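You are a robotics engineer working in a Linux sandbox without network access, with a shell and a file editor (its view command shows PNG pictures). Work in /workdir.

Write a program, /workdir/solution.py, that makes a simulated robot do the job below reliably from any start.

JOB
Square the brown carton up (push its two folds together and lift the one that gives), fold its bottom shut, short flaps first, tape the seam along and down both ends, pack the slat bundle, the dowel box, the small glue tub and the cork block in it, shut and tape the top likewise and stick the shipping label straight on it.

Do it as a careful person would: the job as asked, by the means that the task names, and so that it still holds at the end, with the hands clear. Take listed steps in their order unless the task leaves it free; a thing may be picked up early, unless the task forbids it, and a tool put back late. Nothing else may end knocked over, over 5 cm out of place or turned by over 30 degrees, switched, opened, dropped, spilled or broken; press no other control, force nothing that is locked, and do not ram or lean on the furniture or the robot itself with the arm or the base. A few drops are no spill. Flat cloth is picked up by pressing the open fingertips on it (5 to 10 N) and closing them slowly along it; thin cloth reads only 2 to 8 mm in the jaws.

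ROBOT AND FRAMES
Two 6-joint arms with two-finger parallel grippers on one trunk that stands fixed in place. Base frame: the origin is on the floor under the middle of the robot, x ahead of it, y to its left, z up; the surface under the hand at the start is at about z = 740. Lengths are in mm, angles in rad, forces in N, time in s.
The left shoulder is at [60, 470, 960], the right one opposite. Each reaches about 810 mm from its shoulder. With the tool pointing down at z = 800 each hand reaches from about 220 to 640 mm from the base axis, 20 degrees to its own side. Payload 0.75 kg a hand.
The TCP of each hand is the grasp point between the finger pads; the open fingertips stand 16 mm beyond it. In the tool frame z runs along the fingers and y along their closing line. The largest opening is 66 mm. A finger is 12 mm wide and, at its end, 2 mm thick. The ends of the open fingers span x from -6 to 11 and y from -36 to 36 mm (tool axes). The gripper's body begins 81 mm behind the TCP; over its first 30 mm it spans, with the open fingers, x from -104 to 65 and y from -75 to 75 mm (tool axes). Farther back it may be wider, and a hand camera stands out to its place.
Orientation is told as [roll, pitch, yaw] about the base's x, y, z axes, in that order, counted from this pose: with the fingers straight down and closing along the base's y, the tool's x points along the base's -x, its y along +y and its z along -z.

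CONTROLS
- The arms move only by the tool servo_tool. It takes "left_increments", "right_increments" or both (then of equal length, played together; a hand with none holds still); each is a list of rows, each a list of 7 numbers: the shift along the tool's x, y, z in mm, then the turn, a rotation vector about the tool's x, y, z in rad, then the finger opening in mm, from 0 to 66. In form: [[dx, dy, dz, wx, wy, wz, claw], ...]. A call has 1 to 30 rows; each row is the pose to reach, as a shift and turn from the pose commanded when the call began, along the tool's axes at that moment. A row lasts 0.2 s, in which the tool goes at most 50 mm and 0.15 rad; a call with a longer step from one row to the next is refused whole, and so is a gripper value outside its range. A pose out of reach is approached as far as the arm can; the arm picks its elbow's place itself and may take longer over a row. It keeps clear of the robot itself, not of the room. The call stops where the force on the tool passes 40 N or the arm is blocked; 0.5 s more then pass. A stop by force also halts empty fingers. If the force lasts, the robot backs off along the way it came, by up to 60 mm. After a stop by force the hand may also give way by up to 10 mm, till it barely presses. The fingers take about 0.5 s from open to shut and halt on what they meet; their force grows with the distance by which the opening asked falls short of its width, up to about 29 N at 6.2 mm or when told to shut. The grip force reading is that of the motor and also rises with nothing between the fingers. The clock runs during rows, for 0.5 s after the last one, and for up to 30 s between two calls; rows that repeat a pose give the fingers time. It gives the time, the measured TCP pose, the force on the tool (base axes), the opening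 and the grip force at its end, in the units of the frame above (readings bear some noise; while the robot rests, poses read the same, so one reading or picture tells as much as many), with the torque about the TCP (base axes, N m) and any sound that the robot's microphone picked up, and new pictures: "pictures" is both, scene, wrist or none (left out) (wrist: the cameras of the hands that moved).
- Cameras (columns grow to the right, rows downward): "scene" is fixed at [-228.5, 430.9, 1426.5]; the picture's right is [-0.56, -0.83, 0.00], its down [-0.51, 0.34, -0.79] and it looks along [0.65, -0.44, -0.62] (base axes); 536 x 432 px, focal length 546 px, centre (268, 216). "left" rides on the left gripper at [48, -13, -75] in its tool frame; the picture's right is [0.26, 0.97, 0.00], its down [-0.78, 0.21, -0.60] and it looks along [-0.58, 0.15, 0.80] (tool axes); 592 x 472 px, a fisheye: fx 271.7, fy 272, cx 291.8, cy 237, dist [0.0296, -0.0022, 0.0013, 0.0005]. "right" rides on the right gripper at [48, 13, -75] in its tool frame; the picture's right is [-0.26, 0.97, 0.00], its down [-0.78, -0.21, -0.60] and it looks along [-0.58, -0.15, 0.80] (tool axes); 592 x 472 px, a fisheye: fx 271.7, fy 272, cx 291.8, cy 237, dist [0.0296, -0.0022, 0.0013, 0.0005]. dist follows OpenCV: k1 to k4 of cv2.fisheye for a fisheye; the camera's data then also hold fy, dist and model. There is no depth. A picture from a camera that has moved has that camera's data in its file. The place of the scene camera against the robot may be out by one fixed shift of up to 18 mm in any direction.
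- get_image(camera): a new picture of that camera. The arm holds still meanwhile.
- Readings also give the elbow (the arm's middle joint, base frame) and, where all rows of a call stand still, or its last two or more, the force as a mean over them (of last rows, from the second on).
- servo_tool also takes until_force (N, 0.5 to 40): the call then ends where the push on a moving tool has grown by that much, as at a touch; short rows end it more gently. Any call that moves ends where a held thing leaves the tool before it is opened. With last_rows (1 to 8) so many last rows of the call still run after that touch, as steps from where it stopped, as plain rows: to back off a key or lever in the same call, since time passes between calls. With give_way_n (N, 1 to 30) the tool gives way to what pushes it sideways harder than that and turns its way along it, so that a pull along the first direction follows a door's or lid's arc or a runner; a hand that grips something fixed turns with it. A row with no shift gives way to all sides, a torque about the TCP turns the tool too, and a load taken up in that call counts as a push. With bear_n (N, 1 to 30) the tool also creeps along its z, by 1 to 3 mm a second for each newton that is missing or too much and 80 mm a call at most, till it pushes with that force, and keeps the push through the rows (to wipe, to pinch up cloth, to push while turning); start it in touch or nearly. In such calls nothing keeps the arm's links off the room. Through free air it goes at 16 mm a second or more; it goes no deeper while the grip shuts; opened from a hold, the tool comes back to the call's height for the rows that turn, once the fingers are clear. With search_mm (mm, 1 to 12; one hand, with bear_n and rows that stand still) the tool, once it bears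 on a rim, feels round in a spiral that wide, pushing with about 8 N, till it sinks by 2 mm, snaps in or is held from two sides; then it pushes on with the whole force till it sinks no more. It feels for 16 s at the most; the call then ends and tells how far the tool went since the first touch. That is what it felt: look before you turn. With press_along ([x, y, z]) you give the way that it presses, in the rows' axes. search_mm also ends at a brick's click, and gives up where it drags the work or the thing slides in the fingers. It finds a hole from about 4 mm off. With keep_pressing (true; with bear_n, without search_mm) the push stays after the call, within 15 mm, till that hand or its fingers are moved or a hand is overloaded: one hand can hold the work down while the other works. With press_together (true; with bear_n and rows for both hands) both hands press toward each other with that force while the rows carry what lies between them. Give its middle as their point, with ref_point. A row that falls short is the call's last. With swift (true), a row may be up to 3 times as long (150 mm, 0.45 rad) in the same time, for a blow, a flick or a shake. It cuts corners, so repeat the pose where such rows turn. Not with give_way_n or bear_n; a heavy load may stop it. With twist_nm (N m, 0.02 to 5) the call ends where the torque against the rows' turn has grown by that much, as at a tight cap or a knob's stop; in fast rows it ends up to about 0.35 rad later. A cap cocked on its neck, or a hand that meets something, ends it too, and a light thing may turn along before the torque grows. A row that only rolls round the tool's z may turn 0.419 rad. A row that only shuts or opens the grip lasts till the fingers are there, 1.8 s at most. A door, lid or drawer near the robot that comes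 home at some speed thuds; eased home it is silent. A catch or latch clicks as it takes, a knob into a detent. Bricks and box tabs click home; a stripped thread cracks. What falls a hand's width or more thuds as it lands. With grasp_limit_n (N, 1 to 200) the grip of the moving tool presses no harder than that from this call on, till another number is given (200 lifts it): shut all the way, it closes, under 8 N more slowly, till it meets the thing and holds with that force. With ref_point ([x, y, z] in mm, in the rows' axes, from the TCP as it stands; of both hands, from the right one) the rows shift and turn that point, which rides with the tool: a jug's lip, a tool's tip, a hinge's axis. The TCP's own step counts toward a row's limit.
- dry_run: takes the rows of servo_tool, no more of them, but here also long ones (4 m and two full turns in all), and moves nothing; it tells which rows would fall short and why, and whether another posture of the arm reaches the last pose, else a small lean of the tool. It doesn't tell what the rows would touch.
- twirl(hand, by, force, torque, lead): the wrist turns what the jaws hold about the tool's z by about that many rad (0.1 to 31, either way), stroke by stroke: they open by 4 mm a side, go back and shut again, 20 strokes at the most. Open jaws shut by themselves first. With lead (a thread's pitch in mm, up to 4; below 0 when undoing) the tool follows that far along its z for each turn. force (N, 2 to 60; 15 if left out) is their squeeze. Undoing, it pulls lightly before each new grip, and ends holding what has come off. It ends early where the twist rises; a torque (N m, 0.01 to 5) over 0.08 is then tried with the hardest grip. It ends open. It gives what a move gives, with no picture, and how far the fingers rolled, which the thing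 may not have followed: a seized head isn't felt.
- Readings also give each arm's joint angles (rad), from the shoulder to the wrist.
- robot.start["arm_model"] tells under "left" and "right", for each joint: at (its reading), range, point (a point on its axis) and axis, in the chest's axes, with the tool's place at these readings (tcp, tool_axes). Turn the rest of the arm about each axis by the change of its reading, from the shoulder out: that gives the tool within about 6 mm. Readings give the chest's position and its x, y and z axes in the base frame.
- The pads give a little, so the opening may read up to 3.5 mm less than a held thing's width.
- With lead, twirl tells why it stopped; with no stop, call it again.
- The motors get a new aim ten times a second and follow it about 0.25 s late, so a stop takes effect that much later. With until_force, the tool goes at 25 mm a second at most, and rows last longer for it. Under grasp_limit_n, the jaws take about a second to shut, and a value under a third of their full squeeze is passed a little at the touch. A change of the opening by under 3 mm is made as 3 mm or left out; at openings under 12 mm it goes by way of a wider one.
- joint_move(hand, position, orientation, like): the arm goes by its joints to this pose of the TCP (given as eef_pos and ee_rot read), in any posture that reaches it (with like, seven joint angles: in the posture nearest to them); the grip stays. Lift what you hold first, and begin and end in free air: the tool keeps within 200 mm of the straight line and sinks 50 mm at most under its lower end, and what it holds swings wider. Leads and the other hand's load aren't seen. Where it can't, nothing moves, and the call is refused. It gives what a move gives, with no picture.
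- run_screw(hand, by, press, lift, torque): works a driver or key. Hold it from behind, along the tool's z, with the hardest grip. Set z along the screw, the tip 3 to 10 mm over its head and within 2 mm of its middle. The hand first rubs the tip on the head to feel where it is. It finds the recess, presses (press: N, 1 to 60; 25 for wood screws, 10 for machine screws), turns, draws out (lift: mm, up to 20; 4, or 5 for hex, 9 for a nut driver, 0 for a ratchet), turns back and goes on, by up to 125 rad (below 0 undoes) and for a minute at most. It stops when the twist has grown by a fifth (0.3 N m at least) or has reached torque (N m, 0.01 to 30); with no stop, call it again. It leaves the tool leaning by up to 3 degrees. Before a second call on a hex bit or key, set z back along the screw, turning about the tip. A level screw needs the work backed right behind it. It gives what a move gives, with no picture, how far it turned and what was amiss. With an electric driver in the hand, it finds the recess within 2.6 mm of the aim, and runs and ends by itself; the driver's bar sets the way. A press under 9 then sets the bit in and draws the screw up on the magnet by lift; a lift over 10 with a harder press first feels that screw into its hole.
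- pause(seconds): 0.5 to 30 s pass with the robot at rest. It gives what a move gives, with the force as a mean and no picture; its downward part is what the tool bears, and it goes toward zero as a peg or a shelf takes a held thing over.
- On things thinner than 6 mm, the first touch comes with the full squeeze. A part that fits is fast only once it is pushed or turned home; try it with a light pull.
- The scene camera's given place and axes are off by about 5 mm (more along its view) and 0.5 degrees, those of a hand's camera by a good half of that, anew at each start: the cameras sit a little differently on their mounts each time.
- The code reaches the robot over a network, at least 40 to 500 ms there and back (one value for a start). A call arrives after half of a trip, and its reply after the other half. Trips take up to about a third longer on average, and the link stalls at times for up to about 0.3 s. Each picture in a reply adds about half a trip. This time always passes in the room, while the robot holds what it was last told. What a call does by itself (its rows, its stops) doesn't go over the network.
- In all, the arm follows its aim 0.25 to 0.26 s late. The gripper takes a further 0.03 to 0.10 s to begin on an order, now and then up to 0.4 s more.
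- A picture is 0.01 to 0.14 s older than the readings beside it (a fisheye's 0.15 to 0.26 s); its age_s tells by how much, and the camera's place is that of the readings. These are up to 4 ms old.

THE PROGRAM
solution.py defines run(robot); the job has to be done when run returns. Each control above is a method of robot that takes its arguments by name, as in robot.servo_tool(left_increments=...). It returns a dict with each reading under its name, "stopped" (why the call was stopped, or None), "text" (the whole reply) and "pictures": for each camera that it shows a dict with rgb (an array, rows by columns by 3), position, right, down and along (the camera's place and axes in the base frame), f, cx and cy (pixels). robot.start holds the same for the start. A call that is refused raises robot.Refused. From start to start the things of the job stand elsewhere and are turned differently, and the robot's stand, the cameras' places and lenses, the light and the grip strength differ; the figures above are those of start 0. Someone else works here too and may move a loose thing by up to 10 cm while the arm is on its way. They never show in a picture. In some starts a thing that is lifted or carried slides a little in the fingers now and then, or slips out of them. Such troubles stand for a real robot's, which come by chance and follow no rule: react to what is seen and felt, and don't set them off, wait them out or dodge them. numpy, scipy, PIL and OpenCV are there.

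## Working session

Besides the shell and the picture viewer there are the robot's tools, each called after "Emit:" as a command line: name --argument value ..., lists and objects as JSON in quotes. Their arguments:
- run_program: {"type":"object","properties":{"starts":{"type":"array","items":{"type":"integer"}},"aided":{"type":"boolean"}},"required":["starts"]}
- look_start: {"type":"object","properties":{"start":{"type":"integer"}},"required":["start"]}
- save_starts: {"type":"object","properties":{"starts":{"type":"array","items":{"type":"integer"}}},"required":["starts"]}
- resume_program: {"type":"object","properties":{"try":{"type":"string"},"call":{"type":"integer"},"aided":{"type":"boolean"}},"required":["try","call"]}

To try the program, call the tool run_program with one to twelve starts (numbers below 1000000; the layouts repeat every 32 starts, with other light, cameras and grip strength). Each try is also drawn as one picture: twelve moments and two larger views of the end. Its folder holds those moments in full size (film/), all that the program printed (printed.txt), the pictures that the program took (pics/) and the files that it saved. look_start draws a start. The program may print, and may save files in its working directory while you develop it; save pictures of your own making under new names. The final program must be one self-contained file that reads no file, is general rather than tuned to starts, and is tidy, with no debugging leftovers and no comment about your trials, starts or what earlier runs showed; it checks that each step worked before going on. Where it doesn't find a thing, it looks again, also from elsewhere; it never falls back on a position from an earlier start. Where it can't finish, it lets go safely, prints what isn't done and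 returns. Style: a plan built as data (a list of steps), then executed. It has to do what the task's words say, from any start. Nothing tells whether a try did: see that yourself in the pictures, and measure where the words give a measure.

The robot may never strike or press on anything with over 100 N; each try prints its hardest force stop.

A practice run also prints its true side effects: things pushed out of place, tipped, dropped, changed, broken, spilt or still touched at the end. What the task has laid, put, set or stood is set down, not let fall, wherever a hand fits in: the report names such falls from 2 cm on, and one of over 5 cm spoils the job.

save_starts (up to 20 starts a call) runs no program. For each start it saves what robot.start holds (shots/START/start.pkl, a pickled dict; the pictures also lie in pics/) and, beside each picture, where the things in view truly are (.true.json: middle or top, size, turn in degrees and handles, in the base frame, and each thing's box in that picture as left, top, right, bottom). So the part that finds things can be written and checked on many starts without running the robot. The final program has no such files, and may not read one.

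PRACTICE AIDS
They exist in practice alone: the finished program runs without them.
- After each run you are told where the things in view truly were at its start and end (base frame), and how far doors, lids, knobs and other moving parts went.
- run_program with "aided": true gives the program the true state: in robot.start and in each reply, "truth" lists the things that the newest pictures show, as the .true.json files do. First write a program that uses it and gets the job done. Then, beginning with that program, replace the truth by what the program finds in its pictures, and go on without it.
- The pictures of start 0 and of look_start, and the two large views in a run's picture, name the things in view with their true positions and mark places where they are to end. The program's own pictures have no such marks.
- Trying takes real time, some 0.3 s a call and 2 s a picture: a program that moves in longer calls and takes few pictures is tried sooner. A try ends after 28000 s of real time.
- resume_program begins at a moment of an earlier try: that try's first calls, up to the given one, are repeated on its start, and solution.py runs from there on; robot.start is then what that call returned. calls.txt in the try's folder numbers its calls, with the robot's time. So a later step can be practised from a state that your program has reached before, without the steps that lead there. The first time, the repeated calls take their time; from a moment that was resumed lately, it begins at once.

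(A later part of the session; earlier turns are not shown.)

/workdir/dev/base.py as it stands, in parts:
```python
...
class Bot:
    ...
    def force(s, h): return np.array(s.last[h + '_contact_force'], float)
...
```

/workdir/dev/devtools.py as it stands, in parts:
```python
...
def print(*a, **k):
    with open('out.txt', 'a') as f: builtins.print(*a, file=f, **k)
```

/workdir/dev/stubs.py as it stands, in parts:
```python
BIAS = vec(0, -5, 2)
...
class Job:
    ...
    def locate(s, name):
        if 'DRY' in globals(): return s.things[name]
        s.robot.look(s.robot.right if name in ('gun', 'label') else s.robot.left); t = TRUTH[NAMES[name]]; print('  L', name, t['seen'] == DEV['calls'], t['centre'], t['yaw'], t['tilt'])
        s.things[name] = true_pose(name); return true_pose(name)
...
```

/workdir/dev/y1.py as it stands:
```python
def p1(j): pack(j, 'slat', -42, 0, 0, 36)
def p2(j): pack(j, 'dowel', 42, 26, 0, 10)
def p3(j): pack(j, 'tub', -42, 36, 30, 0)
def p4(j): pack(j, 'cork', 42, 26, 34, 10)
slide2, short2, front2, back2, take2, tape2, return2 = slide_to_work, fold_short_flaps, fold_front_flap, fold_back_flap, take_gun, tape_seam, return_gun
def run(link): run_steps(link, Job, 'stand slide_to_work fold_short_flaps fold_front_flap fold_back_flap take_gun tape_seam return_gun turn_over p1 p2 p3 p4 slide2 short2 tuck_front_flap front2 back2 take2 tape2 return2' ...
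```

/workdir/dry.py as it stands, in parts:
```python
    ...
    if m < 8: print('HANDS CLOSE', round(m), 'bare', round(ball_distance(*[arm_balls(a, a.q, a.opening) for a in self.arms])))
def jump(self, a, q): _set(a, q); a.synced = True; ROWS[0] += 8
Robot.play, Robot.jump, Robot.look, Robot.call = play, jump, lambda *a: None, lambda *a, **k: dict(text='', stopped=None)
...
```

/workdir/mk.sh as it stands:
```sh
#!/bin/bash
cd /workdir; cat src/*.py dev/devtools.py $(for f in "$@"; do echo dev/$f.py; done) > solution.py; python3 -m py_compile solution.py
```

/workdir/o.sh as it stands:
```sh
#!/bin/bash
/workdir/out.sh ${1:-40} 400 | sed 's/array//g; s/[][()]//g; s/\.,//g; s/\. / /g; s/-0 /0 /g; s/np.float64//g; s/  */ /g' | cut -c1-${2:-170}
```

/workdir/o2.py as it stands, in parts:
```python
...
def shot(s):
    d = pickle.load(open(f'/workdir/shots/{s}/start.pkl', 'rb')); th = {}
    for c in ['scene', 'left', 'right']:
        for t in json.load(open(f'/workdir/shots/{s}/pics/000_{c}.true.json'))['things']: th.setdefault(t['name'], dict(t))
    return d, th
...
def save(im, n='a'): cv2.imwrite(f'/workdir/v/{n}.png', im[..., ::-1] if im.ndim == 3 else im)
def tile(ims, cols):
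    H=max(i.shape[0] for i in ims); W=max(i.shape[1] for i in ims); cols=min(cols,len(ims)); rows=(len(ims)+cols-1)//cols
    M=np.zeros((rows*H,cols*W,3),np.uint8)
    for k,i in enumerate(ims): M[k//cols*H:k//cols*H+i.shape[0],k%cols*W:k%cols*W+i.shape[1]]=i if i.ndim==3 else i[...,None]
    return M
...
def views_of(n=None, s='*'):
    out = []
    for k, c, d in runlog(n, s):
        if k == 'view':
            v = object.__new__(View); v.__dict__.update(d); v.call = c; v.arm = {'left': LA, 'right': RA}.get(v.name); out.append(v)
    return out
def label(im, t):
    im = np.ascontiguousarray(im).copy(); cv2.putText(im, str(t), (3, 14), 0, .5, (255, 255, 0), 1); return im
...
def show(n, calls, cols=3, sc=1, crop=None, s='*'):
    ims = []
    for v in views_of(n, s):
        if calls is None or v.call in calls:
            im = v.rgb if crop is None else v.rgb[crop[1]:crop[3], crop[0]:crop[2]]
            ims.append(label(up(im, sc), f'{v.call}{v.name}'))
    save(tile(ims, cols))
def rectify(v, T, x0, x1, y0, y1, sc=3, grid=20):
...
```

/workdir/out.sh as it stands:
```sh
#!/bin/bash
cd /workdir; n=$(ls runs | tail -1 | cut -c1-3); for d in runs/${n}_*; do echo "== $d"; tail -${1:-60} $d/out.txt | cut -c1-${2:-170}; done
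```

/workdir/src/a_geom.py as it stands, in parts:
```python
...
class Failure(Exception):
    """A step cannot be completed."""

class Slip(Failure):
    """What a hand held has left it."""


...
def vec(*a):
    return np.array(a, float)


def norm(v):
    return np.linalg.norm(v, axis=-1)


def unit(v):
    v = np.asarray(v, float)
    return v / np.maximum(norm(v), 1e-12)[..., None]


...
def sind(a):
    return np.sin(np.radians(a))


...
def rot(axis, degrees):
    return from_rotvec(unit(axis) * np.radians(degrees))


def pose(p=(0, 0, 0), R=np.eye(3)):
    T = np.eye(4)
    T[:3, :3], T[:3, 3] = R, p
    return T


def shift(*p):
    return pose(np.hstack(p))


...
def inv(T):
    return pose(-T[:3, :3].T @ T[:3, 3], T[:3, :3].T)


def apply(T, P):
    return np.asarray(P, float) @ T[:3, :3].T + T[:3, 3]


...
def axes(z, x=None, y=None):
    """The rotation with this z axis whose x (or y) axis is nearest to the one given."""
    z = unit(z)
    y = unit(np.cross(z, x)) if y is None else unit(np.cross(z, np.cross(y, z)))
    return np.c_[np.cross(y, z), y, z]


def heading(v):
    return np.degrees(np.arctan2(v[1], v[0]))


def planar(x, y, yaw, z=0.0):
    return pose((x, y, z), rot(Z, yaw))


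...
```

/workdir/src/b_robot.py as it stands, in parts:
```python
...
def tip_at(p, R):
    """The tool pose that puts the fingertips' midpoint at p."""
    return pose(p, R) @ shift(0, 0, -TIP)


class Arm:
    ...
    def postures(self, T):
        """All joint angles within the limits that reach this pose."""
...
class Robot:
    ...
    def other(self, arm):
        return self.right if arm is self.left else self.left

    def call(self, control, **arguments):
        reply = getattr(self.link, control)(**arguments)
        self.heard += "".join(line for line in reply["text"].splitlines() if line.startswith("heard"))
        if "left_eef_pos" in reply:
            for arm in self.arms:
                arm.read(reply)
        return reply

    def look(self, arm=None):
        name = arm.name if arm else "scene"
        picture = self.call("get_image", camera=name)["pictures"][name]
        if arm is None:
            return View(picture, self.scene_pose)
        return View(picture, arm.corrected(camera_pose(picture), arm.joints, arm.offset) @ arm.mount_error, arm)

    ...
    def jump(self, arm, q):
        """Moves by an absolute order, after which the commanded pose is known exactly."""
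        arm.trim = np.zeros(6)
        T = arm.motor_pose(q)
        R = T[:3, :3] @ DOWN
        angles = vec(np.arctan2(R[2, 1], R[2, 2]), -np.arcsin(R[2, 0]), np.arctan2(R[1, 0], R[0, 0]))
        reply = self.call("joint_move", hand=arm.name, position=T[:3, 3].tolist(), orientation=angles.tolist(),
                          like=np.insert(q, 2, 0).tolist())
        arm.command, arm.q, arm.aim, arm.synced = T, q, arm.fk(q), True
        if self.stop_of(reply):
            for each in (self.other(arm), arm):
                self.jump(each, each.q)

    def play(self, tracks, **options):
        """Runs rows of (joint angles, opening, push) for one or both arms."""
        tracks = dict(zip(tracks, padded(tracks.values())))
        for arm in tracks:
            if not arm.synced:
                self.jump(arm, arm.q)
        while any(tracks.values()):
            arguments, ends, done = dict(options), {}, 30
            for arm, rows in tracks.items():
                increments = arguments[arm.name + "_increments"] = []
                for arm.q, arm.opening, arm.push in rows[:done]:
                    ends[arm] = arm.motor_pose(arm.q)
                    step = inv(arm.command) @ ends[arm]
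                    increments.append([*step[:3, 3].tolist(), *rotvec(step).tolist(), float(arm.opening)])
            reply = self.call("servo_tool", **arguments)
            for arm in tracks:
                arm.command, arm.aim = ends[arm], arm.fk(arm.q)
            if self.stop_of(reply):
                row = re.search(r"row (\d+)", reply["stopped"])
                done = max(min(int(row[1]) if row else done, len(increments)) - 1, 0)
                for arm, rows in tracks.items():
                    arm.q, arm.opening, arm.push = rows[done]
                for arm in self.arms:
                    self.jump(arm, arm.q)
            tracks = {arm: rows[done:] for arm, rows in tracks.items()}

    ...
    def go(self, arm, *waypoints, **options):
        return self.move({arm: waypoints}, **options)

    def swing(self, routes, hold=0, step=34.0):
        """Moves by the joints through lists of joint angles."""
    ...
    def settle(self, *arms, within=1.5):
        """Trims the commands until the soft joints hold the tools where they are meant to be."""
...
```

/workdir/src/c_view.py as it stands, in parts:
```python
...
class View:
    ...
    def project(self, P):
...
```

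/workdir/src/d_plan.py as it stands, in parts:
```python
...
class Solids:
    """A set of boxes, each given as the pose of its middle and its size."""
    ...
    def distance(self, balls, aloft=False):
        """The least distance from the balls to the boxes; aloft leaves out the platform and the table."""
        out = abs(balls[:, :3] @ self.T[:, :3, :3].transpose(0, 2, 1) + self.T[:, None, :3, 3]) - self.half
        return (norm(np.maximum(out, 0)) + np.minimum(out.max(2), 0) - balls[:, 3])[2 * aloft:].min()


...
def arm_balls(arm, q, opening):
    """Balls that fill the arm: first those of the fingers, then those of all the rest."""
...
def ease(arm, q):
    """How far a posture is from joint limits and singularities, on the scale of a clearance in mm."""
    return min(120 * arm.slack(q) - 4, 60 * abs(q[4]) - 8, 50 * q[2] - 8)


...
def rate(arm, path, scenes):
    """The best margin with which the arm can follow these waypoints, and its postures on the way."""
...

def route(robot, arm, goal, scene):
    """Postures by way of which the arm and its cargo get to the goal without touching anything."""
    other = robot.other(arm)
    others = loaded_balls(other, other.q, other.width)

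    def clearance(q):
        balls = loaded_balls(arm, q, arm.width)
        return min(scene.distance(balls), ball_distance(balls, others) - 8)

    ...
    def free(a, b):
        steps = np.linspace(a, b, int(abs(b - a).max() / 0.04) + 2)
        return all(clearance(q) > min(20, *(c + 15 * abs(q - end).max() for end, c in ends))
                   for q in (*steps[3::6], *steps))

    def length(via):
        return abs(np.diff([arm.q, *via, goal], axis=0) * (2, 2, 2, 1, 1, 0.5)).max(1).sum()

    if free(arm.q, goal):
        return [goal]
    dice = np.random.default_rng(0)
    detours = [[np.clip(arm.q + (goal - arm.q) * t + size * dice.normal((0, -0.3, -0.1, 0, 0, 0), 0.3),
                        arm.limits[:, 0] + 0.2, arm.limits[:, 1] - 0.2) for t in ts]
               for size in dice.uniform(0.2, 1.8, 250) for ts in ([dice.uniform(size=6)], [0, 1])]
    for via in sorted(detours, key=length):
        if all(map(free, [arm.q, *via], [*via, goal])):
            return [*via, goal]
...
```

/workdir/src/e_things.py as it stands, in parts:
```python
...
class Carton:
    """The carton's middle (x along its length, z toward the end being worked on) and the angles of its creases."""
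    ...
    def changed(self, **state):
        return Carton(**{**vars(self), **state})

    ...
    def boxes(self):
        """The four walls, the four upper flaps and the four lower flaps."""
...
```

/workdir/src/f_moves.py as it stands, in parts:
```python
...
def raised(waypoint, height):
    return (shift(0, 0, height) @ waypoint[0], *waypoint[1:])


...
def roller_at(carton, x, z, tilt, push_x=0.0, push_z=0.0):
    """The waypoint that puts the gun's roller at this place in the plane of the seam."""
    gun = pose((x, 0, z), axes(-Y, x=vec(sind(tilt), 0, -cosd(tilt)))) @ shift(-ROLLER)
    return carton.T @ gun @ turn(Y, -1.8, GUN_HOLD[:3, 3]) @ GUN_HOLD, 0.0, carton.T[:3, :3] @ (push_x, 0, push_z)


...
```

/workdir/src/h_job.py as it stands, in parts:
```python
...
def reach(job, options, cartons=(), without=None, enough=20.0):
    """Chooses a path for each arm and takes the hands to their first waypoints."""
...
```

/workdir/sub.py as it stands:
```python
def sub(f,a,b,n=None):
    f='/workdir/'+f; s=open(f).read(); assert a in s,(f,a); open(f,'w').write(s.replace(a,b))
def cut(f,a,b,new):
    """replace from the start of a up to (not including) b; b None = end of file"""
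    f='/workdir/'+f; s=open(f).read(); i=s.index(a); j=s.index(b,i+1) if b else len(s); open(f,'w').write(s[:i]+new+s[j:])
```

```bash
cd /workdir; ./o.sh 80 150 | grep -v '^ L'
```

```text
== runs/076_start15
restored 075_start15/ck_703.9_439.pkl short2 0.2
 pick 5.0 {'left': 0, 1.31, 0.64, 1.05, -0.39, 1.09, 0.87}
lever #425 -5 -3 -3 F-1 -2 4 w12 -1 -3 -3 F0 0 4 w28 | 392 -65 789 yaw -33.4 z 0 0 1 corner 92.6 0 96 37 99 90 90 90 90.
 C #429 392 -65 789 yaw -33.4 z 0 0 1 corner 92.6 0 97 37 99 90 90 90 90.
 C #434 393 -64 789 yaw -33.9 z 0 0 1 corner 92.6 0 98 14 70 90 90 90 90.
CK tuck_front_flap call 434 t=744
 pick 16.3 {'left': 0, 1.03, 0.31, 1.62, -0.31, 0.76, 0.61}
lever #440 5 8 4 F0 6 8 w12 -2 -3 -5 F0 1 4 w28 | 393 -64 789 yaw -34.4 z 0 0 1 corner 92.3 32 98 15 89 90 90 90 90.
 C #444 393 -64 789 yaw -34.4 z 0 0 1 corner 92.3 32 87 15 89 90 90 90 90.
 pick 19.5 {'right': 1, 0.75, 0.16, 2.42, -0.88, -0.76, 0.23}
 C #455 392 -64 789 yaw -33.6 z 0 0 1 corner 92.3 33 90 90 90 90 90 90 90.
 C #459 392 -64 789 yaw -33.6 z 0 0 1 corner 92.3 16 90 90 90 90 90 90 90.
CK front2 call 459 t=782
 pick 18.4 {'left': 0, 0.79, 0.58, 1.14, 0.38, 1.35, 0.13}
back #467 1 -2 1 F 7 -5 10 w32 1 -1 0 F-1 1 16 w0 | 392 -64 789 yaw -33.6 z 0 0 1 corner 92.3 90 90 90 90 90 90 90 90.
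 C #471 392 -64 789 yaw -33.5 z 0 0 1 corner 92.3 90 90 90 90 90 90 90 90.
CK back2 call 471 t=801
 pick 10.0 {'right': 0, 0.56, 0.04, 2.41, -1.71, 0.32, -1.09}
grip #483 r 425 -318 775 err 0.9 -1.3 0.8 -0.2 -0.2 -0.3 F 3 3 -1 w 21.6 32.0
CK take2 call 484 t=818
 pick 20.0 {'right': 0, 0.54, 0.31, 1.66, 0.47, 0.48, -0.85}
^
 File "solution.py", line 888, in reach
 travelrobot, arm, postures0, job.scenejob.carton
 ~~~~~~^^^^^^^^^^^^^^^^^^^^^^^^^^^^^^^^^^^^^^^^^^^^^^^^
 File "solution.py", line 642, in travel
 robot.jumparm, stepsstraight-1
 ~~~~~~~~~~^^^^^^^^^^^^^^^^^^^^^^^^^^
 File "solution.py", line 299, in jump
 reply = self.call"joint_move", hand=arm.name, position=T:3, 3.tolist, orientation=angles.tolist,
 like=np.insertq, 2, 0.tolist
 File "solution.py", line 1145, in _devcall
 r = _callself, control, **a
 File "solution.py", line 270, in call
 reply = getattrself.link, control**arguments
 return self._answer
 ~~~~~~~~~~~~^^
 raise Refusedgot"refused"
Refused: it found no way there; nothing moved
```

```bash
cd /workdir; sed -i 's/^def jump(self, a, q): /def jump(self, a, q): os.environ.get("J") and print("J", a.name, a.q, q, a.aim[:3, 3].round(), a.fk(q)[:3, 3].round()); /' dry.py; J=1 python3 dry.py 76 take2 | cut -c1-190 | head -4; J=1 python3 dry.py 71 take_gun | cut -c1-190 | head -3; grep -l Refused runs/*/out.txt; grep -B12 Refused runs/054*/out.txt | head -8 | cut -c1-160; grep -c joint_move runs/076*/calls.txt
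```

```text
  pick 20.0 {'right': ([0], array([ 0.54,  0.31,  1.66,  0.47,  0.48, -0.85]))}
J right [ 0.56  0.06  2.36 -1.61  0.29 -1.08] [ 0.61  0.28  1.76 -0.4   0.02 -0.9 ] [ 433. -305.  888.] [ 540. -138. 1003.]
J right [ 0.61  0.28  1.76 -0.4   0.02 -0.9 ] [ 0.57  0.3   1.7   0.11  0.29 -0.87] [ 540. -138. 1003.] [ 537. -160.  975.]
  pick 20.0 {'left': ([0], array([ 0.69,  0.88,  0.95,  0.8 ,  1.31, -1.68]))}
  pick 20.0 {'right': ([0], array([ 0.51,  0.2 ,  1.56,  0.37,  0.67, -0.74]))}
J right [ 0.56  0.04  2.38 -1.61  0.3  -1.06] [ 0.71  0.13  1.95 -0.51  0.16 -0.87] [ 428. -306.  890.] [ 463. -145.  984.]
J right [ 0.71  0.13  1.95 -0.51  0.16 -0.87] [ 0.66  0.15  1.85 -0.29  0.29 -0.83] [ 463. -145.  984.] [ 487. -161.  995.]
runs/054_start15/out.txt
runs/076_start15/out.txt
    self.call("joint_move", hand=arm.name, position=T[:3, 3].tolist(), orientation=angles.tolist(),
    ~~~~~~~~~^^^^^^^^^^^^^^^^^^^^^^^^^^^^^^^^^^^^^^^^^^^^^^^^^^^^^^^^^^^^^^^^^^^^^^^^^^^^^^^^^^^^^^
              like=np.insert(q, 2, 0).tolist())
              ^^^^^^^^^^^^^^^^^^^^^^^^^^^^^^^^^
  File "solution.py", line 660, in _devcall
    r = _call(self, control, **a)
  File "solution.py", line 259, in call
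    reply = getattr(self.link, control)(**arguments)
13
```

```bash
cd /workdir && cat > /tmp/e.py <<'EOF'
from sub import *
sub('src/a_geom.py','''class Slip(''','''class Refusal(Failure):
    """The robot did not accept a call."""


class Slip(''')
sub('src/b_robot.py','''        reply = getattr(self.link, control)(**arguments)
''','''        try:
            reply = getattr(self.link, control)(**arguments)
        except self.link.Refused as refusal:
            raise Refusal(str(refusal)) from refusal
''')
sub('src/b_robot.py','''            for each in (self.other(arm), arm):
                self.jump(each, each.q)
''','''            self.sync(self.other(arm), arm)

    def sync(self, *arms):
        """Restores the commanded poses, which a stop has changed."""
        for arm in arms:
            try:
                self.jump(arm, arm.q)
            except Refusal:
                arm.command, arm.synced = arm.reading, True
''')
sub('src/b_robot.py','''        for arm in tracks:
            if not arm.synced:
                self.jump(arm, arm.q)
''','''        self.sync(*(arm for arm in tracks if not arm.synced))
''')
sub('src/b_robot.py','''                for arm in self.arms:
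                    self.jump(arm, arm.q)
''','''                self.sync(*self.arms)
''')
cut('src/d_plan.py','    if free(arm.q, goal):',None,'''    def stopover(t, size):
        q = arm.q + (goal - arm.q) * t + size * dice.normal((0, -0.3, -0.1, 0, 0, 0), 0.3)
        q[4] = np.copysign(max(abs(q[4]), 0.35), goal[4] if goal[4] * arm.q[4] > 0 else q[4])
        return np.clip(q, arm.limits[:, 0] + 0.2, arm.limits[:, 1] - 0.2)

    if attempt == 0 and free(arm.q, goal):
        return [goal]
    dice = np.random.default_rng(attempt)
    detours = [[stopover(t, size) for t in ts]
               for size in dice.uniform(0.2, 1.8, 250) + 0.2 * attempt for ts in ([dice.uniform(size=6)], [0, 1])]
    for via in sorted(detours, key=length):
        if all(map(free, [arm.q, *via], [*via, goal])):
            return [*via, goal]
    raise Refusal("no free way")


def travel(robot, arm, goal, scene):
    """Takes the arm through free air to a posture; wrist flips are left to the joint control."""
    for attempt in range(4):
        try:
            for q in route(robot, arm, goal, scene, attempt):
                if q[4] * arm.q[4] < 0:
                    steps = np.linspace(arm.q, q, 40)
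                    straight = steps[abs(steps[:, 4]) < 0.35]
                    robot.swing({arm: straight[:1]})
                    robot.jump(arm, straight[-1])
                robot.swing({arm: [q]})
            return
        except Refusal:
            continue
    raise Failure(f"the {arm.name} arm finds no free way")
''')
sub('src/d_plan.py','def route(robot, arm, goal, scene):','def route(robot, arm, goal, scene, attempt):')
EOF
./py /tmp/e.py; ./mk.sh stubs y1; J=1 python3 dry.py 76 take2 | cut -c1-190 | head; rm -f v/a.png; cat > /tmp/t.py <<'EOF'
from o2 import *
best=[]
for n in (8,71,74,76):
  for v in views_of(n):
    P=vec(770,-140,820); u=v.project(P); d=norm(P-v.eye)
    if v.arm and 100<u[0]<490 and 50<u[1]<300: best.append((d,n,v.call,v))
best.sort(key=lambda b:b[0])
T=pose((797,0,873),rot(Y,30)@axes(-X,y=Z))
save(tile([label(rectify(v,T,-210,210,-150,150,1.3,0),f'{n}/{c}') for d,n,c,v in best[:8:2]],2))
EOF
./py /tmp/t.py
```

```text
  pick 20.0 {'right': ([0], array([ 0.54,  0.31,  1.66,  0.47,  0.48, -0.85]))}
  pick 20.0 {'left': ([0], array([ 0.69,  0.88,  0.95,  0.8 ,  1.31, -1.68]))}
ok tape2 71.6
  pick 10.0 {'right': ([0], array([ 0.56,  0.04,  2.41, -1.71,  0.32, -1.09]))}
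ok return2 100.2
```

View /workdir/v/a.png

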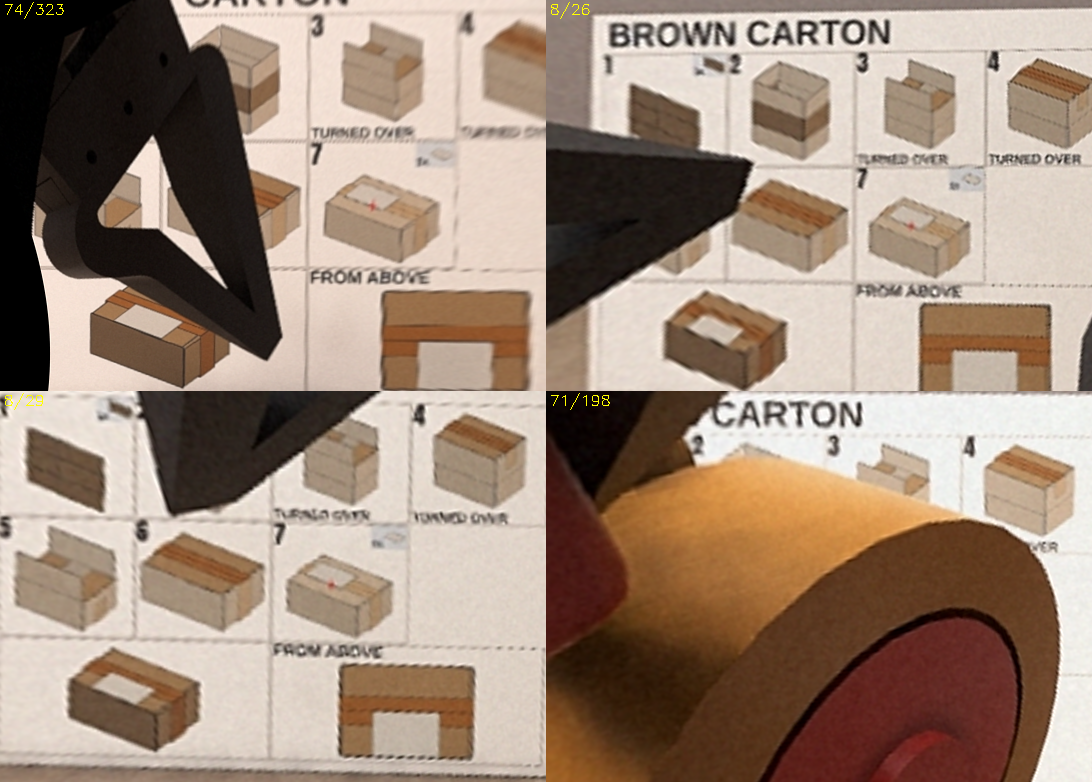

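```bash
cd /workdir && cat > /tmp/t.py <<'EOF'
from o2 import *
OB=pickle.load(open('ob.pkl','rb'))
def hold(a,e,r):
    R=rot(Z,-a)@rot(X,-e)@axes(Y,y=r*Z)
    return tip_at((-26*sind(a),-43,0),R)
Ls=[]
for s in range(32):
    th=shot(s)[1]
    if 'shipping label' in th:
        t=th['shipping label']; Ls.append((s,planar(*t['centre'][:2],t['yaw'],816)))
print(len(Ls))
C=Carton(planar(392,-65,-33,789),90,[90]*8); SC=Solids(C.boxes())
for e in (15,25,35,50):
  ok={}
  for a in (-110,-90,-60,-30,0,30,60,90,110):
    m=[]
    for s,T in Ls:
        S=Solids(OB[s]+C.boxes())
        m.append(max(rate(RA,[(T@hold(a,e,r)@shift(0,0,-30),30),(T@hold(a,e,r),30),(shift(0,0,50)@T@hold(a,e,r),0)],[S])[0] for r in (1,-1)))
    ok[a]=np.array(m)>3
    pl=[max(rate(RA,[(shift(0,0,h)@C.T@planar(0,-36,yaw,52)@hold(a,e,r),0) for h in (50,0)],[SC])[0] for r in (1,-1)) for yaw in (90,-90)]
    print(e,a,''.join('x' if k else '.' for k in ok[a]),ok[a].sum(),np.round(pl))
  print(' any',np.any(list(ok.values()),0).sum(),[(Ls[i][1][:2,3].round().tolist(),round(heading(Ls[i][1][:3,0]))) for i in np.flatnonzero(~np.any(list(ok.values()),0))])
EOF
./py /tmp/t.py
```

```text
32
15 -110 x.xxx.xx.xx..xxxxxx.x.xxxx.xx.x. 22 [-inf  54.]
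15 -90 x.xxxxxx.xxxxxxxxxx.x.xxxxxxx.x. 26 [-inf  34.]
15 -60 xx.xxxxxxxxxxxxxx.xx.xxxxxxxxxx. 28 [-inf  -6.]
15 -30 xx.xxxxxxxxxxxxx..xx.xxxx.xxxxxx 27 [-inf  -8.]
15 0 .x..xxxxxxxxxxxx..xx.xxxx.xxxxxx 25 [ 1. 12.]
15 30 x.x.x.xxx.xxx.x.xxxx.x.x.xxxxxxx 23 [ 31. -inf]
15 60 ....x..xx..xx.x...x....x..x.xxxx 13 [ 58. -inf]
15 90 ...xx..x...xx.x........x..x.xx.. 10 [ 51. -inf]
15 110 ....x........................x.. 2 [ 43. -inf]
 any 32 []
25 -110 x.xxx.xx.xxxxxxxxxx.x.xxxxxxx.x. 25 [-inf  38.]
25 -90 xxxxxxxx.xxxxxxxxxxxx.xxxxxxx.x. 28 [-inf  30.]
25 -60 xx.xxxxxxxxxxxxxx.xx.xxxxxxxxxx. 28 [-inf  -8.]
25 -30 xx.xxxxxxxxxxxxx..xx.xxxx.xxxxxx 27 [-inf  -9.]
25 0 xx..xxxxxxxxxxxx..xx.xxxx.xxxxxx 26 [14.  9.]
25 30 xxx.xxxxxxxxxxxxxxxx.xxxxxxxxxxx 30 [ 36. -inf]
25 60 x.x.xx.xx.xxx.xxxxxxxxxxxxx.xxxx 26 [ 52. -inf]
25 90 x.xxx..xx..xx.x..x.xx..x.xx.xxx. 18 [ 33. -inf]
25 110 x.xxx......xx....xx.x..x.xx..xx. 14 [ 31. -inf]
 any 32 []
35 -110 x.xxxxxx.xxxxxxxxxxxx.xxxxxxx.x. 27 [-inf  24.]
35 -90 xxxxxxxx.xxxxxxxxxxxx.xxxxxxx.x. 28 [-inf  11.]
35 -60 xxxxxxxxxxxxxxxxxxxx.xxxxxxxxxxx 31 [-inf  15.]
35 -30 xxxxxxxxxxxxxxxxxxxx.xxxxxxxxxxx 31 [-inf  13.]
35 0 xxxxxxxxxxxxxxxxxxxx.xxxxxxxxxxx 31 [27. 24.]
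35 30 xxxxxxxxxxxxxxxxxxxx.xxxxxxxxxxx 31 [ 44. -inf]
35 60 xxxxxx.xxxxxxxxxxxxxxxxxxxxxxxxx 31 [ 42. -inf]
35 90 x.xxx..xxxxxxxxxxx.xxxxxxxx.xxxx 27 [ 16. -inf]
35 110 x.xxx..xx.xxx.xx.xxxx.xxxxx.xxxx 24 [ 12. -inf]
 any 32 []
50 -110 xxxxxxxxxxxxxxxxxxxxx.xxxxxxxxx. 30 [-inf  15.]
50 -90 xxxxxxxxxxxxxxxxxxxxx.xxxxxxxxx. 30 [-inf -inf]
50 -60 xxxxxxxxxxxxxxxxxxxxxxxxxxxxxxxx 32 [-inf  20.]
50 -30 xx.xxxxxxxxxxxxx..xxxxxxxxx.xxxx 28 [-inf  44.]
50 0 x.xx.xxxxx...xx.xxxx.xxx.x.xxx.x 22 [45. 55.]
50 30 xxxxxxxx.xxxxxxxxxxxxxxxxxxxx.x. 29 [58. 25.]
50 60 xxxxxxxxxxxxxxxxxxxxxxxxxxxxxxxx 32 [ 34. -inf]
50 90 x.xxx.xxxxxxxxxxxxxxxxxxxxxxxxxx 30 [  5. -inf]
50 110 x.xxx.xxxxxxxxxxxxxxxxxxxxx.xxxx 29 [-inf -inf]
 any 32 []
```

```bash
cd /workdir && cat >> dev/y1.py <<'EOF'
def lhold(a, e, r): return tip_at((-26 * sind(a), -43, 0), rot(Z, -a) @ rot(X, -e) @ axes(Y, y=r * Z))
def ltell(job, tag):
    if 'DRY' in globals(): return
    b = job.robot; b.look(b.left); b.look(b.right); t = TRUTH['shipping label']
    print(tag, DEV['calls'], t['seen'] >= DEV['calls'] - 1, t['centre'], t['yaw'], t['tilt'], t['foot_top_z'], t['size'], 'in hand', apply(inv(b.right.now), t['centre'] + BIAS).round(), 'F', b.right.force.round(), b.right.width)
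def lpick(job):
    b = job.robot; L, R = b.arms; T = job.locate('label')
    Ps = [T @ lhold(-90, 15, r) for r in (1, -1)]
    p = reach(job, {R: [[(P @ shift(0, 0, -40), 30.), (P, 30.)] for P in Ps]})[R]; ltell(job, 'near')
    b.go(R, p[1], step=10, hold=2); b.settle(R); ltell(job, 'in')
    b.go(R, 0., hold=5); ltell(job, 'shut'); R.load = (.002, Z * 40)
    for h in (10, 30, 90): b.go(R, raised(p[1], h)[0], step=5, hold=2); ltell(job, h)
    job.lgrip = inv(T) @ p[1][0]
    b.go(R, 30., hold=5); ltell(job, 'open')
EOF
sed -i 's/tape2 return2/tape2 return2 lpick/' dev/y1.py; ./mk.sh stubs y1; python3 dry.py 76 take2 | cut -c1-190 | tail -2
```

```text
  pick 20.0 {'right': ([0], array([-0.58,  0.87,  1.56,  0.96,  1.72, -0.98]))}
ok lpick 117.2
```

Emit:
resume_program --try "076_start15" --call 484 --aided true

```text
start 15: the program ran to its end; ended at 946 s after 65 calls; force stops 0; side effects: pk label is still touched; picture: runs/077_start15/film.png
truly, at the start (base frame, mm): brown carton middle [433.0, 75.0, 742.0], turned -90.0 degrees; slat bundle middle [451.0, 364.0, 755.0], turned -178.0 degrees; brown carton inside top [393.0, 75.0, 818.0], turned -90.0 degrees; dowel box middle [431.0, 476.0, 757.0], turned 71.0 degrees; small glue tub middle [609.0, 54.0, 757.0], turned 3.0 degrees; cork block middle [610.0, 206.0, 754.0], turned 98.0 degrees; shipping label middle [493.0, -445.0, 815.0], turned -90.0 degrees; brown carton back bottom flap middle [349.0, -75.0, 751.0], turned to 0.0 degrees (shut 90.0, open 0.0); brown carton back wall middle [433.0, -75.0, 751.0], turned to 178.0 degrees (shut 90.0, open 0.0); brown carton left wall middle [433.0, 110.0, 748.0], turned to 2.0 degrees (shut 90.0, open 0.0); brown carton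 left top flap middle [513.0, 110.0, 748.0], turned to 0.0 degrees (shut 90.0, open 0.0); brown carton left bottom flap middle [353.0, 110.0, 748.0], turned to 0.0 degrees (shut 90.0, open 0.0); brown carton front bottom flap middle [349.0, 75.0, 742.0], turned to 0.0 degrees (shut 90.0, open 0.0); brown carton back top flap middle [517.0, -75.0, 751.0], turned to 0.0 degrees (shut 90.0, open 0.0); brown carton front top flap middle [517.0, 75.0, 742.0], turned to 0.0 degrees (shut 90.0, open 0.0); red tape gun middle [462.0, -291.0, 769.0], turned 10.0 degrees
truly, at the end (base frame, mm): brown carton middle [352.0, -124.0, 787.0], turned 147.0 degrees; brown carton inside top [394.0, -60.0, 748.0], turned 147.0 degrees; shipping label middle [490.0, -472.0, 861.0], turned 36.0 degrees; label feeder middle [511.0, -460.0, 777.0], turned -82.0 degrees; red tape gun middle [470.0, -287.0, 769.0], turned 7.0 degrees; brown carton left wall middle [485.0, -120.0, 787.0], turned to 87.7 degrees (shut 90.0, open 0.0); brown carton left top flap middle [452.0, -101.0, 829.0], turned to 89.9 degrees (shut 90.0, open 0.0); brown carton front top flap middle [373.0, -93.0, 833.0], turned to 90.2 degrees (shut 90.0, open 0.0)
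truly, parts that move: brown carton back bottom flap turns from 90 (shut) to 0 (open) degrees: 0 at the start, 0 to 90 on the way, 90 at the end; brown carton back wall turns from 90 (shut) to 0 (open) degrees: 178 at the start, 92.3 to 178 on the way, 92.3 at the end; brown carton left wall turns from 90 (shut) to 0 (open) degrees: 2 at the start, 2 to 87.7 on the way, 87.7 at the end; brown carton left top flap turns from 90 (shut) to 0 (open) degrees: 0 at the start, 0 to 97.9 on the way, 89.9 at the end; brown carton left bottom flap turns from 90 (shut) to 0 (open) degrees: 0 at the start, 0 to 89.7 on the way, 89.7 at the end; brown carton front bottom flap turns from 90 (shut) to 0 (open) degrees: 0 at the start, 0 to 90 on the way, 90 at the end; brown carton back top flap turns from 90 (shut) to 0 (open) degrees: 0 at the start, 0 to 90.3 on the way, 90.2 at the end; brown carton front top flap turns from 90 (shut) to 0 (open) degrees: 0 at the start, -0.9 to 90.3 on the way, 90.2 at the end
```

```bash
cd /workdir; ./o.sh 80 150 | grep -v '^ L'
```

```text
== runs/077_start15
restored 076_start15/ck_818.5_419.pkl take2 0.0
 pick 20.0 {'right': 0, 0.54, 0.31, 1.66, 0.47, 0.48, -0.85}
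126, -10, 8, -11 -14 4 0 22.1 heard: rip
126, 42, 8, -11 -18 7 3 22.3 heard: rip, snap, rip, rip
132, 70, 8 1 0 0 21.6 
107, 68, 8 0 0 0 21.6 
107, 59, 8, 0, -14 -1 1 -1 21.6 heard: rip
35, 59, 10, 0, -14 6 -2 -1 21.6 heard: rip, rip
 pick 20.0 {'left': 0, 0.69, 0.88, 0.95, 0.8 , 1.31, -1.68}
pin #500 0 2 0 F 5 -1 11 w0 4 -2 -1 F3 3 6 w22 | 391 -64 789 yaw -33.4 z 0 0 1 corner 92.3 90 90 90 90 90 90 90 90.
-111, 59, 12, 0, -14 5 -1 0 21.6 heard: rip, rip, rip, rip
-134, 64, 45 0 0 -2 21.6 
-134, 46, 54 0 0 -2 21.6 
-126, 46, 54, 8 10 3 -2 22.1 heard: rip
-126, 0, 54, 8 12 3 -3 22.3 heard: rip, snap, rip
 ! 508 None 'heard: snap'
-126, 0, 46, 8 13 3 -3 22.3 heard: snap
end #512 0 2 0 F 0 0 10 w0 0 -1 -1 F-3 -9 -7 w22 | 391 -64 789 yaw -33.4 z 0 0 1 corner 92.3 90 90 90 90 90 90 90 90.
CK tape2 call 512 t=891
 pick 10.0 {'right': 0, 0.56, 0.04, 2.41, -1.71, 0.32, -1.09}
down #518 r 427 -314 777 err 2.7 2.7 3.3 0.3 -0.8 0 F -4 -3 3 w 21.6 32.2
 P gun True 191 -146 -17 39 1
CK return2 call 524 t=922
 pick 20.0 {'right': 0, -0.58, 0.87, 1.56, 0.96, 1.72, -0.98}
near 530 True 493.0, -445.0, 815.0 -90.0 0 814.0, 816.0 76.0, 114.0, 0.0 in hand -43 4 81 F -5 4 3 29.7
in 534 True 493.0, -445.0, 815.0 -90.0 0 814.0, 816.0 76.0, 114.0, 0.0 in hand -44 7 40 F -6 3 3 29.7
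shut 537 True 493.0, -443.0, 816.0 -90.0 1 815.0, 817.0 76.0, 114.0, 0.0 in hand -44 13 41 F -4 3 -3 6.7
10 540 True 493.0, -438.0, 820.0 -90.0 5 817.0, 824.0 76.0, 114.0, 0.0 in hand -45 11 42 F 10 0 -15 4.6
30 543 True 491.0, -434.0, 828.0 -87.0 14 818.0, 837.0 76.0, 114.0, 0.0 in hand -43 6 44 F 10 2 -20 0.9
90 546 True 490.0, -445.0, 886.0 -84.0 30 858.0, 913.0 76.0, 114.0, 0.0 in hand -40 -11 46 F 4 -2 -3 0.0
open 549 True 490.0, -472.0, 861.0 34.0 95 815.0, 907.0 76.0, 114.0, 0.0 in hand -40 -44 26 F 4 -1 -3 29.9
CK lpick call 549 t=946
```

```bash
cd /workdir; rm -f v/a.png; ./py -c "
from o2 import *
show(77,[534,537,543,546,549,548],3,.62)"
```

```text
(no output)
```

View /workdir/v/a.png

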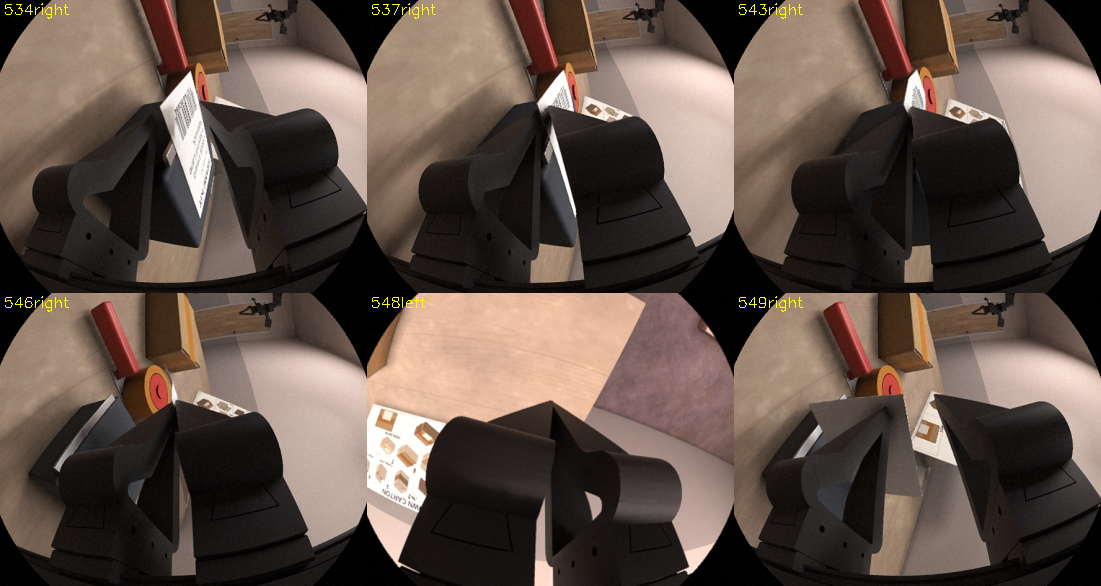

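View /workdir/runs/077_start15/film.png

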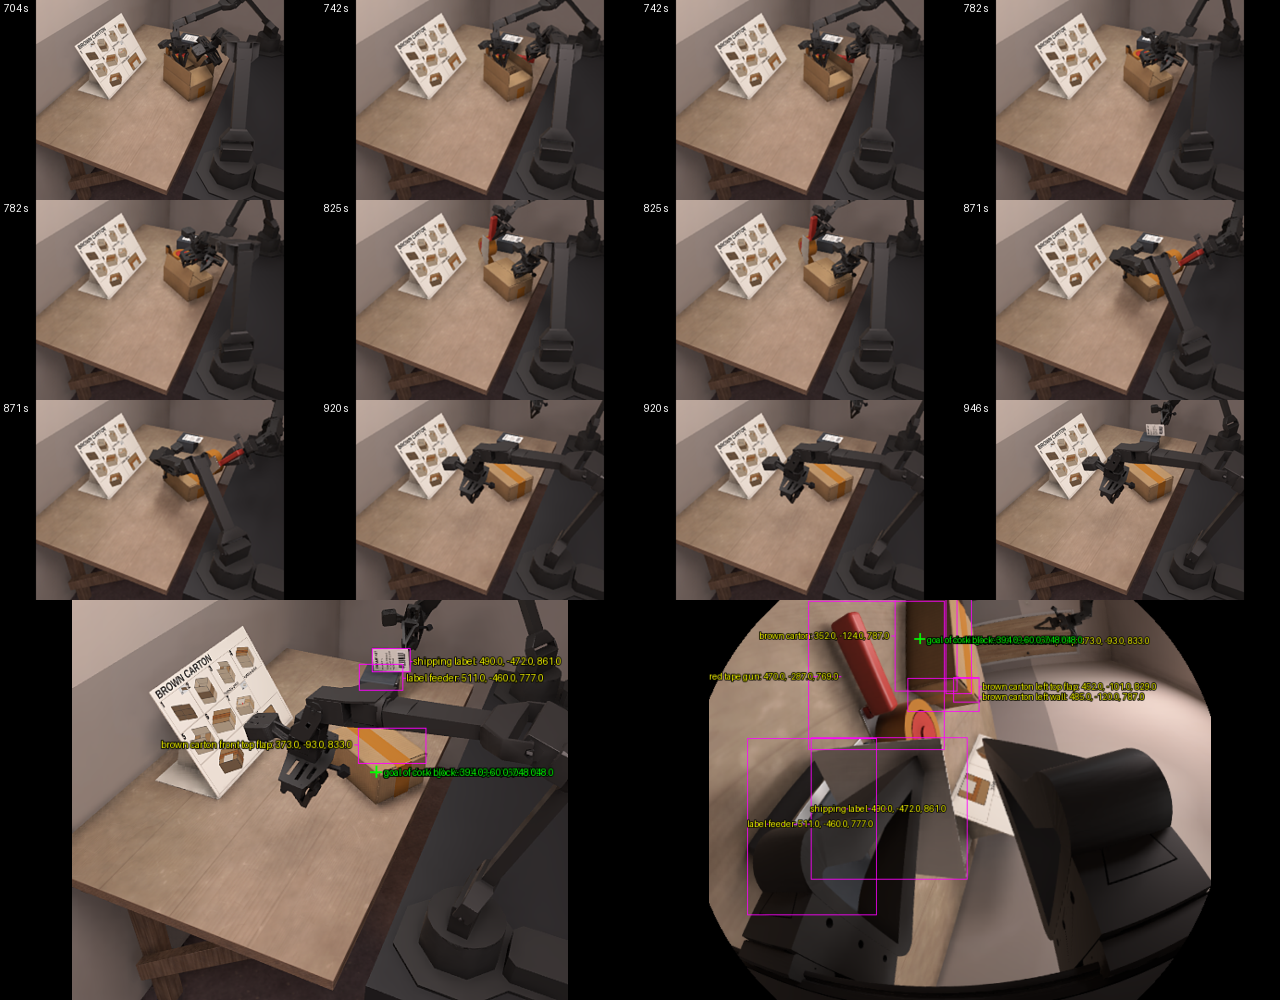

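```bash
cd /workdir && rm -f v/a.png; cat > /tmp/t.py <<'EOF'
from o2 import *
ims=[]
for n,C in ((77,planar(391,-64,-33.4,789)),(71,planar(389,-74,-33,863))):
  V=views_of(n)
  for s in (1,-1):
    T=C@pose((s*113.5,0,0),axes(s*X,y=Z)); c=[]
    for v in V:
        d=v.eye-T[:3,3]; u=v.project(T[:3,3])
        if v.call>(511 if n==77 else 208) and v.call not in range(228,300) and 30<u[0]<560 and 10<u[1]<400: c.append((unit(d)@T[:3,2]*v.focal[0]/norm(d),v.call,v))
    c.sort(key=lambda x:-x[0])
    ims+=[label(rectify(v,T,-60,60,-50,60,2.2,0),f'{n}/{k}') for _,k,v in c[:4]]
save(tile(ims,4))
EOF
./py /tmp/t.py
```

```text
(no output)
```

View /workdir/v/a.png

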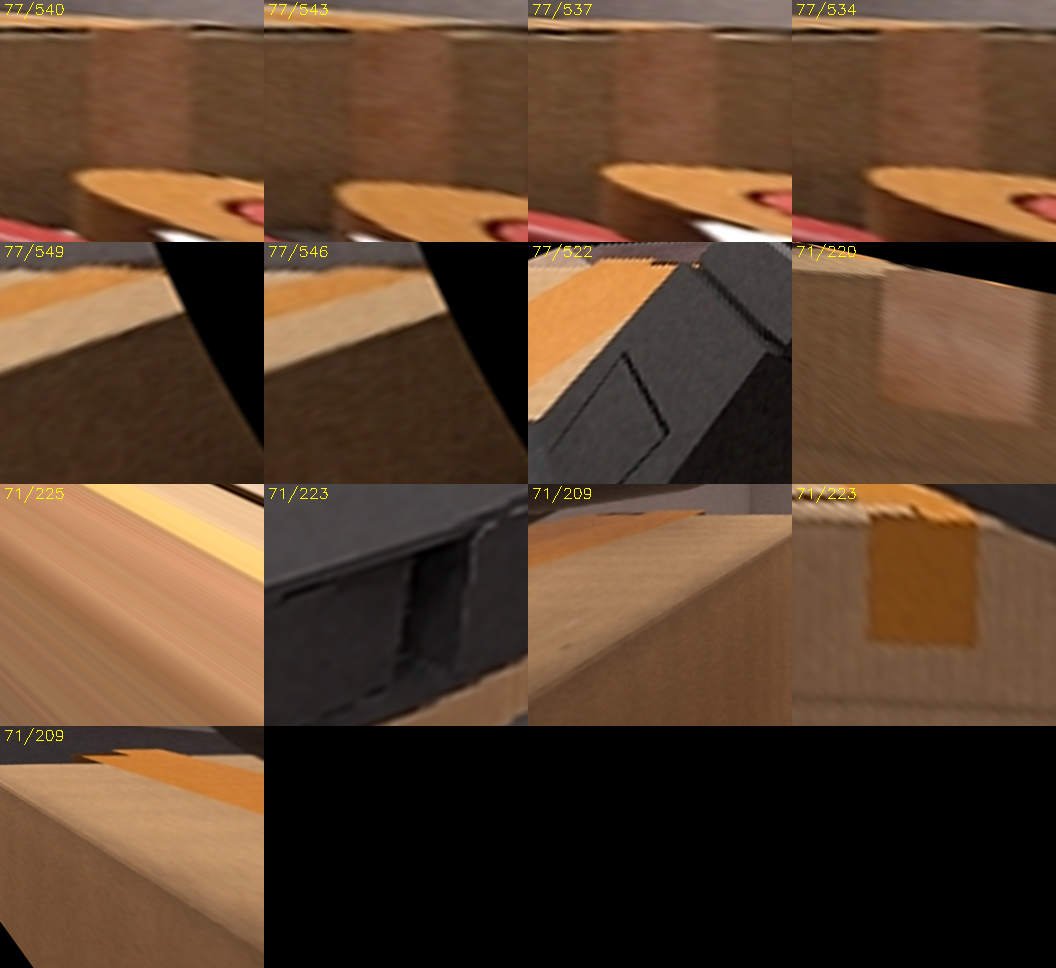

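```bash
cd /workdir; cat > /tmp/t.py <<'EOF'
from o2 import *
for W in ((390,-74,-33),(392,-64,-33),(400,-65,-30),(385,-65,-38),(385,-75,-27)):
 for z in (863,789):
  c=Carton(planar(*W,z),90,[90]*8); S=Solids(c.boxes()); out=[]
  for pl in [(145,-10,t) for t in (8,0,-6)]+[(126,42,t) for t in (0,-6)]+[(132,70,t) for t in (8,0)]+[(-126,0,t) for t in (54,60,66)]+[(-134,46,t) for t in (60,66)]:
    qs=[q for q in RA.postures(roller_at(c,*pl)[0]) if q[4]>0]
    out.append(f"{round(ease(RA,qs[0]))}/{round(S.distance(arm_balls(RA,qs[0],22)))}" if qs else '-')
  print(W,z,*out)
EOF
./py /tmp/t.py
```

```text
(390, -74, -33) 863 33/120 42/128 48/134 49/170 54/172 47/196 52/192 61/135 59/112 56/87 54/158 52/133
(390, -74, -33) 789 21/120 31/128 38/134 36/170 43/172 33/196 41/192 65/61 54/38 43/13 59/84 51/59
(392, -64, -33) 863 33/120 42/128 48/134 49/170 52/172 48/195 50/191 58/135 56/112 53/87 51/158 49/133
(392, -64, -33) 789 21/120 30/128 38/134 36/170 42/172 33/195 41/191 62/61 51/38 39/13 56/84 47/59
(400, -65, -30) 863 36/120 45/128 51/134 51/170 46/172 50/192 44/186 65/135 63/112 61/87 58/158 57/133
(400, -65, -30) 789 24/120 34/128 42/134 40/170 46/172 36/192 45/187 62/61 59/38 48/13 63/84 56/59
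(385, -65, -38) 863 30/120 37/128 42/134 44/170 49/172 45/196 50/196 48/135 44/112 38/87 37/153 34/133
(385, -65, -38) 789 17/120 25/128 32/134 31/170 37/172 30/196 37/195 49/61 37/38 24/13 43/84 30/59
(385, -75, -27) 863 37/120 47/128 52/134 53/170 48/172 50/194 47/188 64/135 68/112 68/87 66/158 65/133
(385, -75, -27) 789 26/120 36/128 44/134 41/170 48/172 37/194 46/188 60/61 66/38 57/13 68/84 66/59
```

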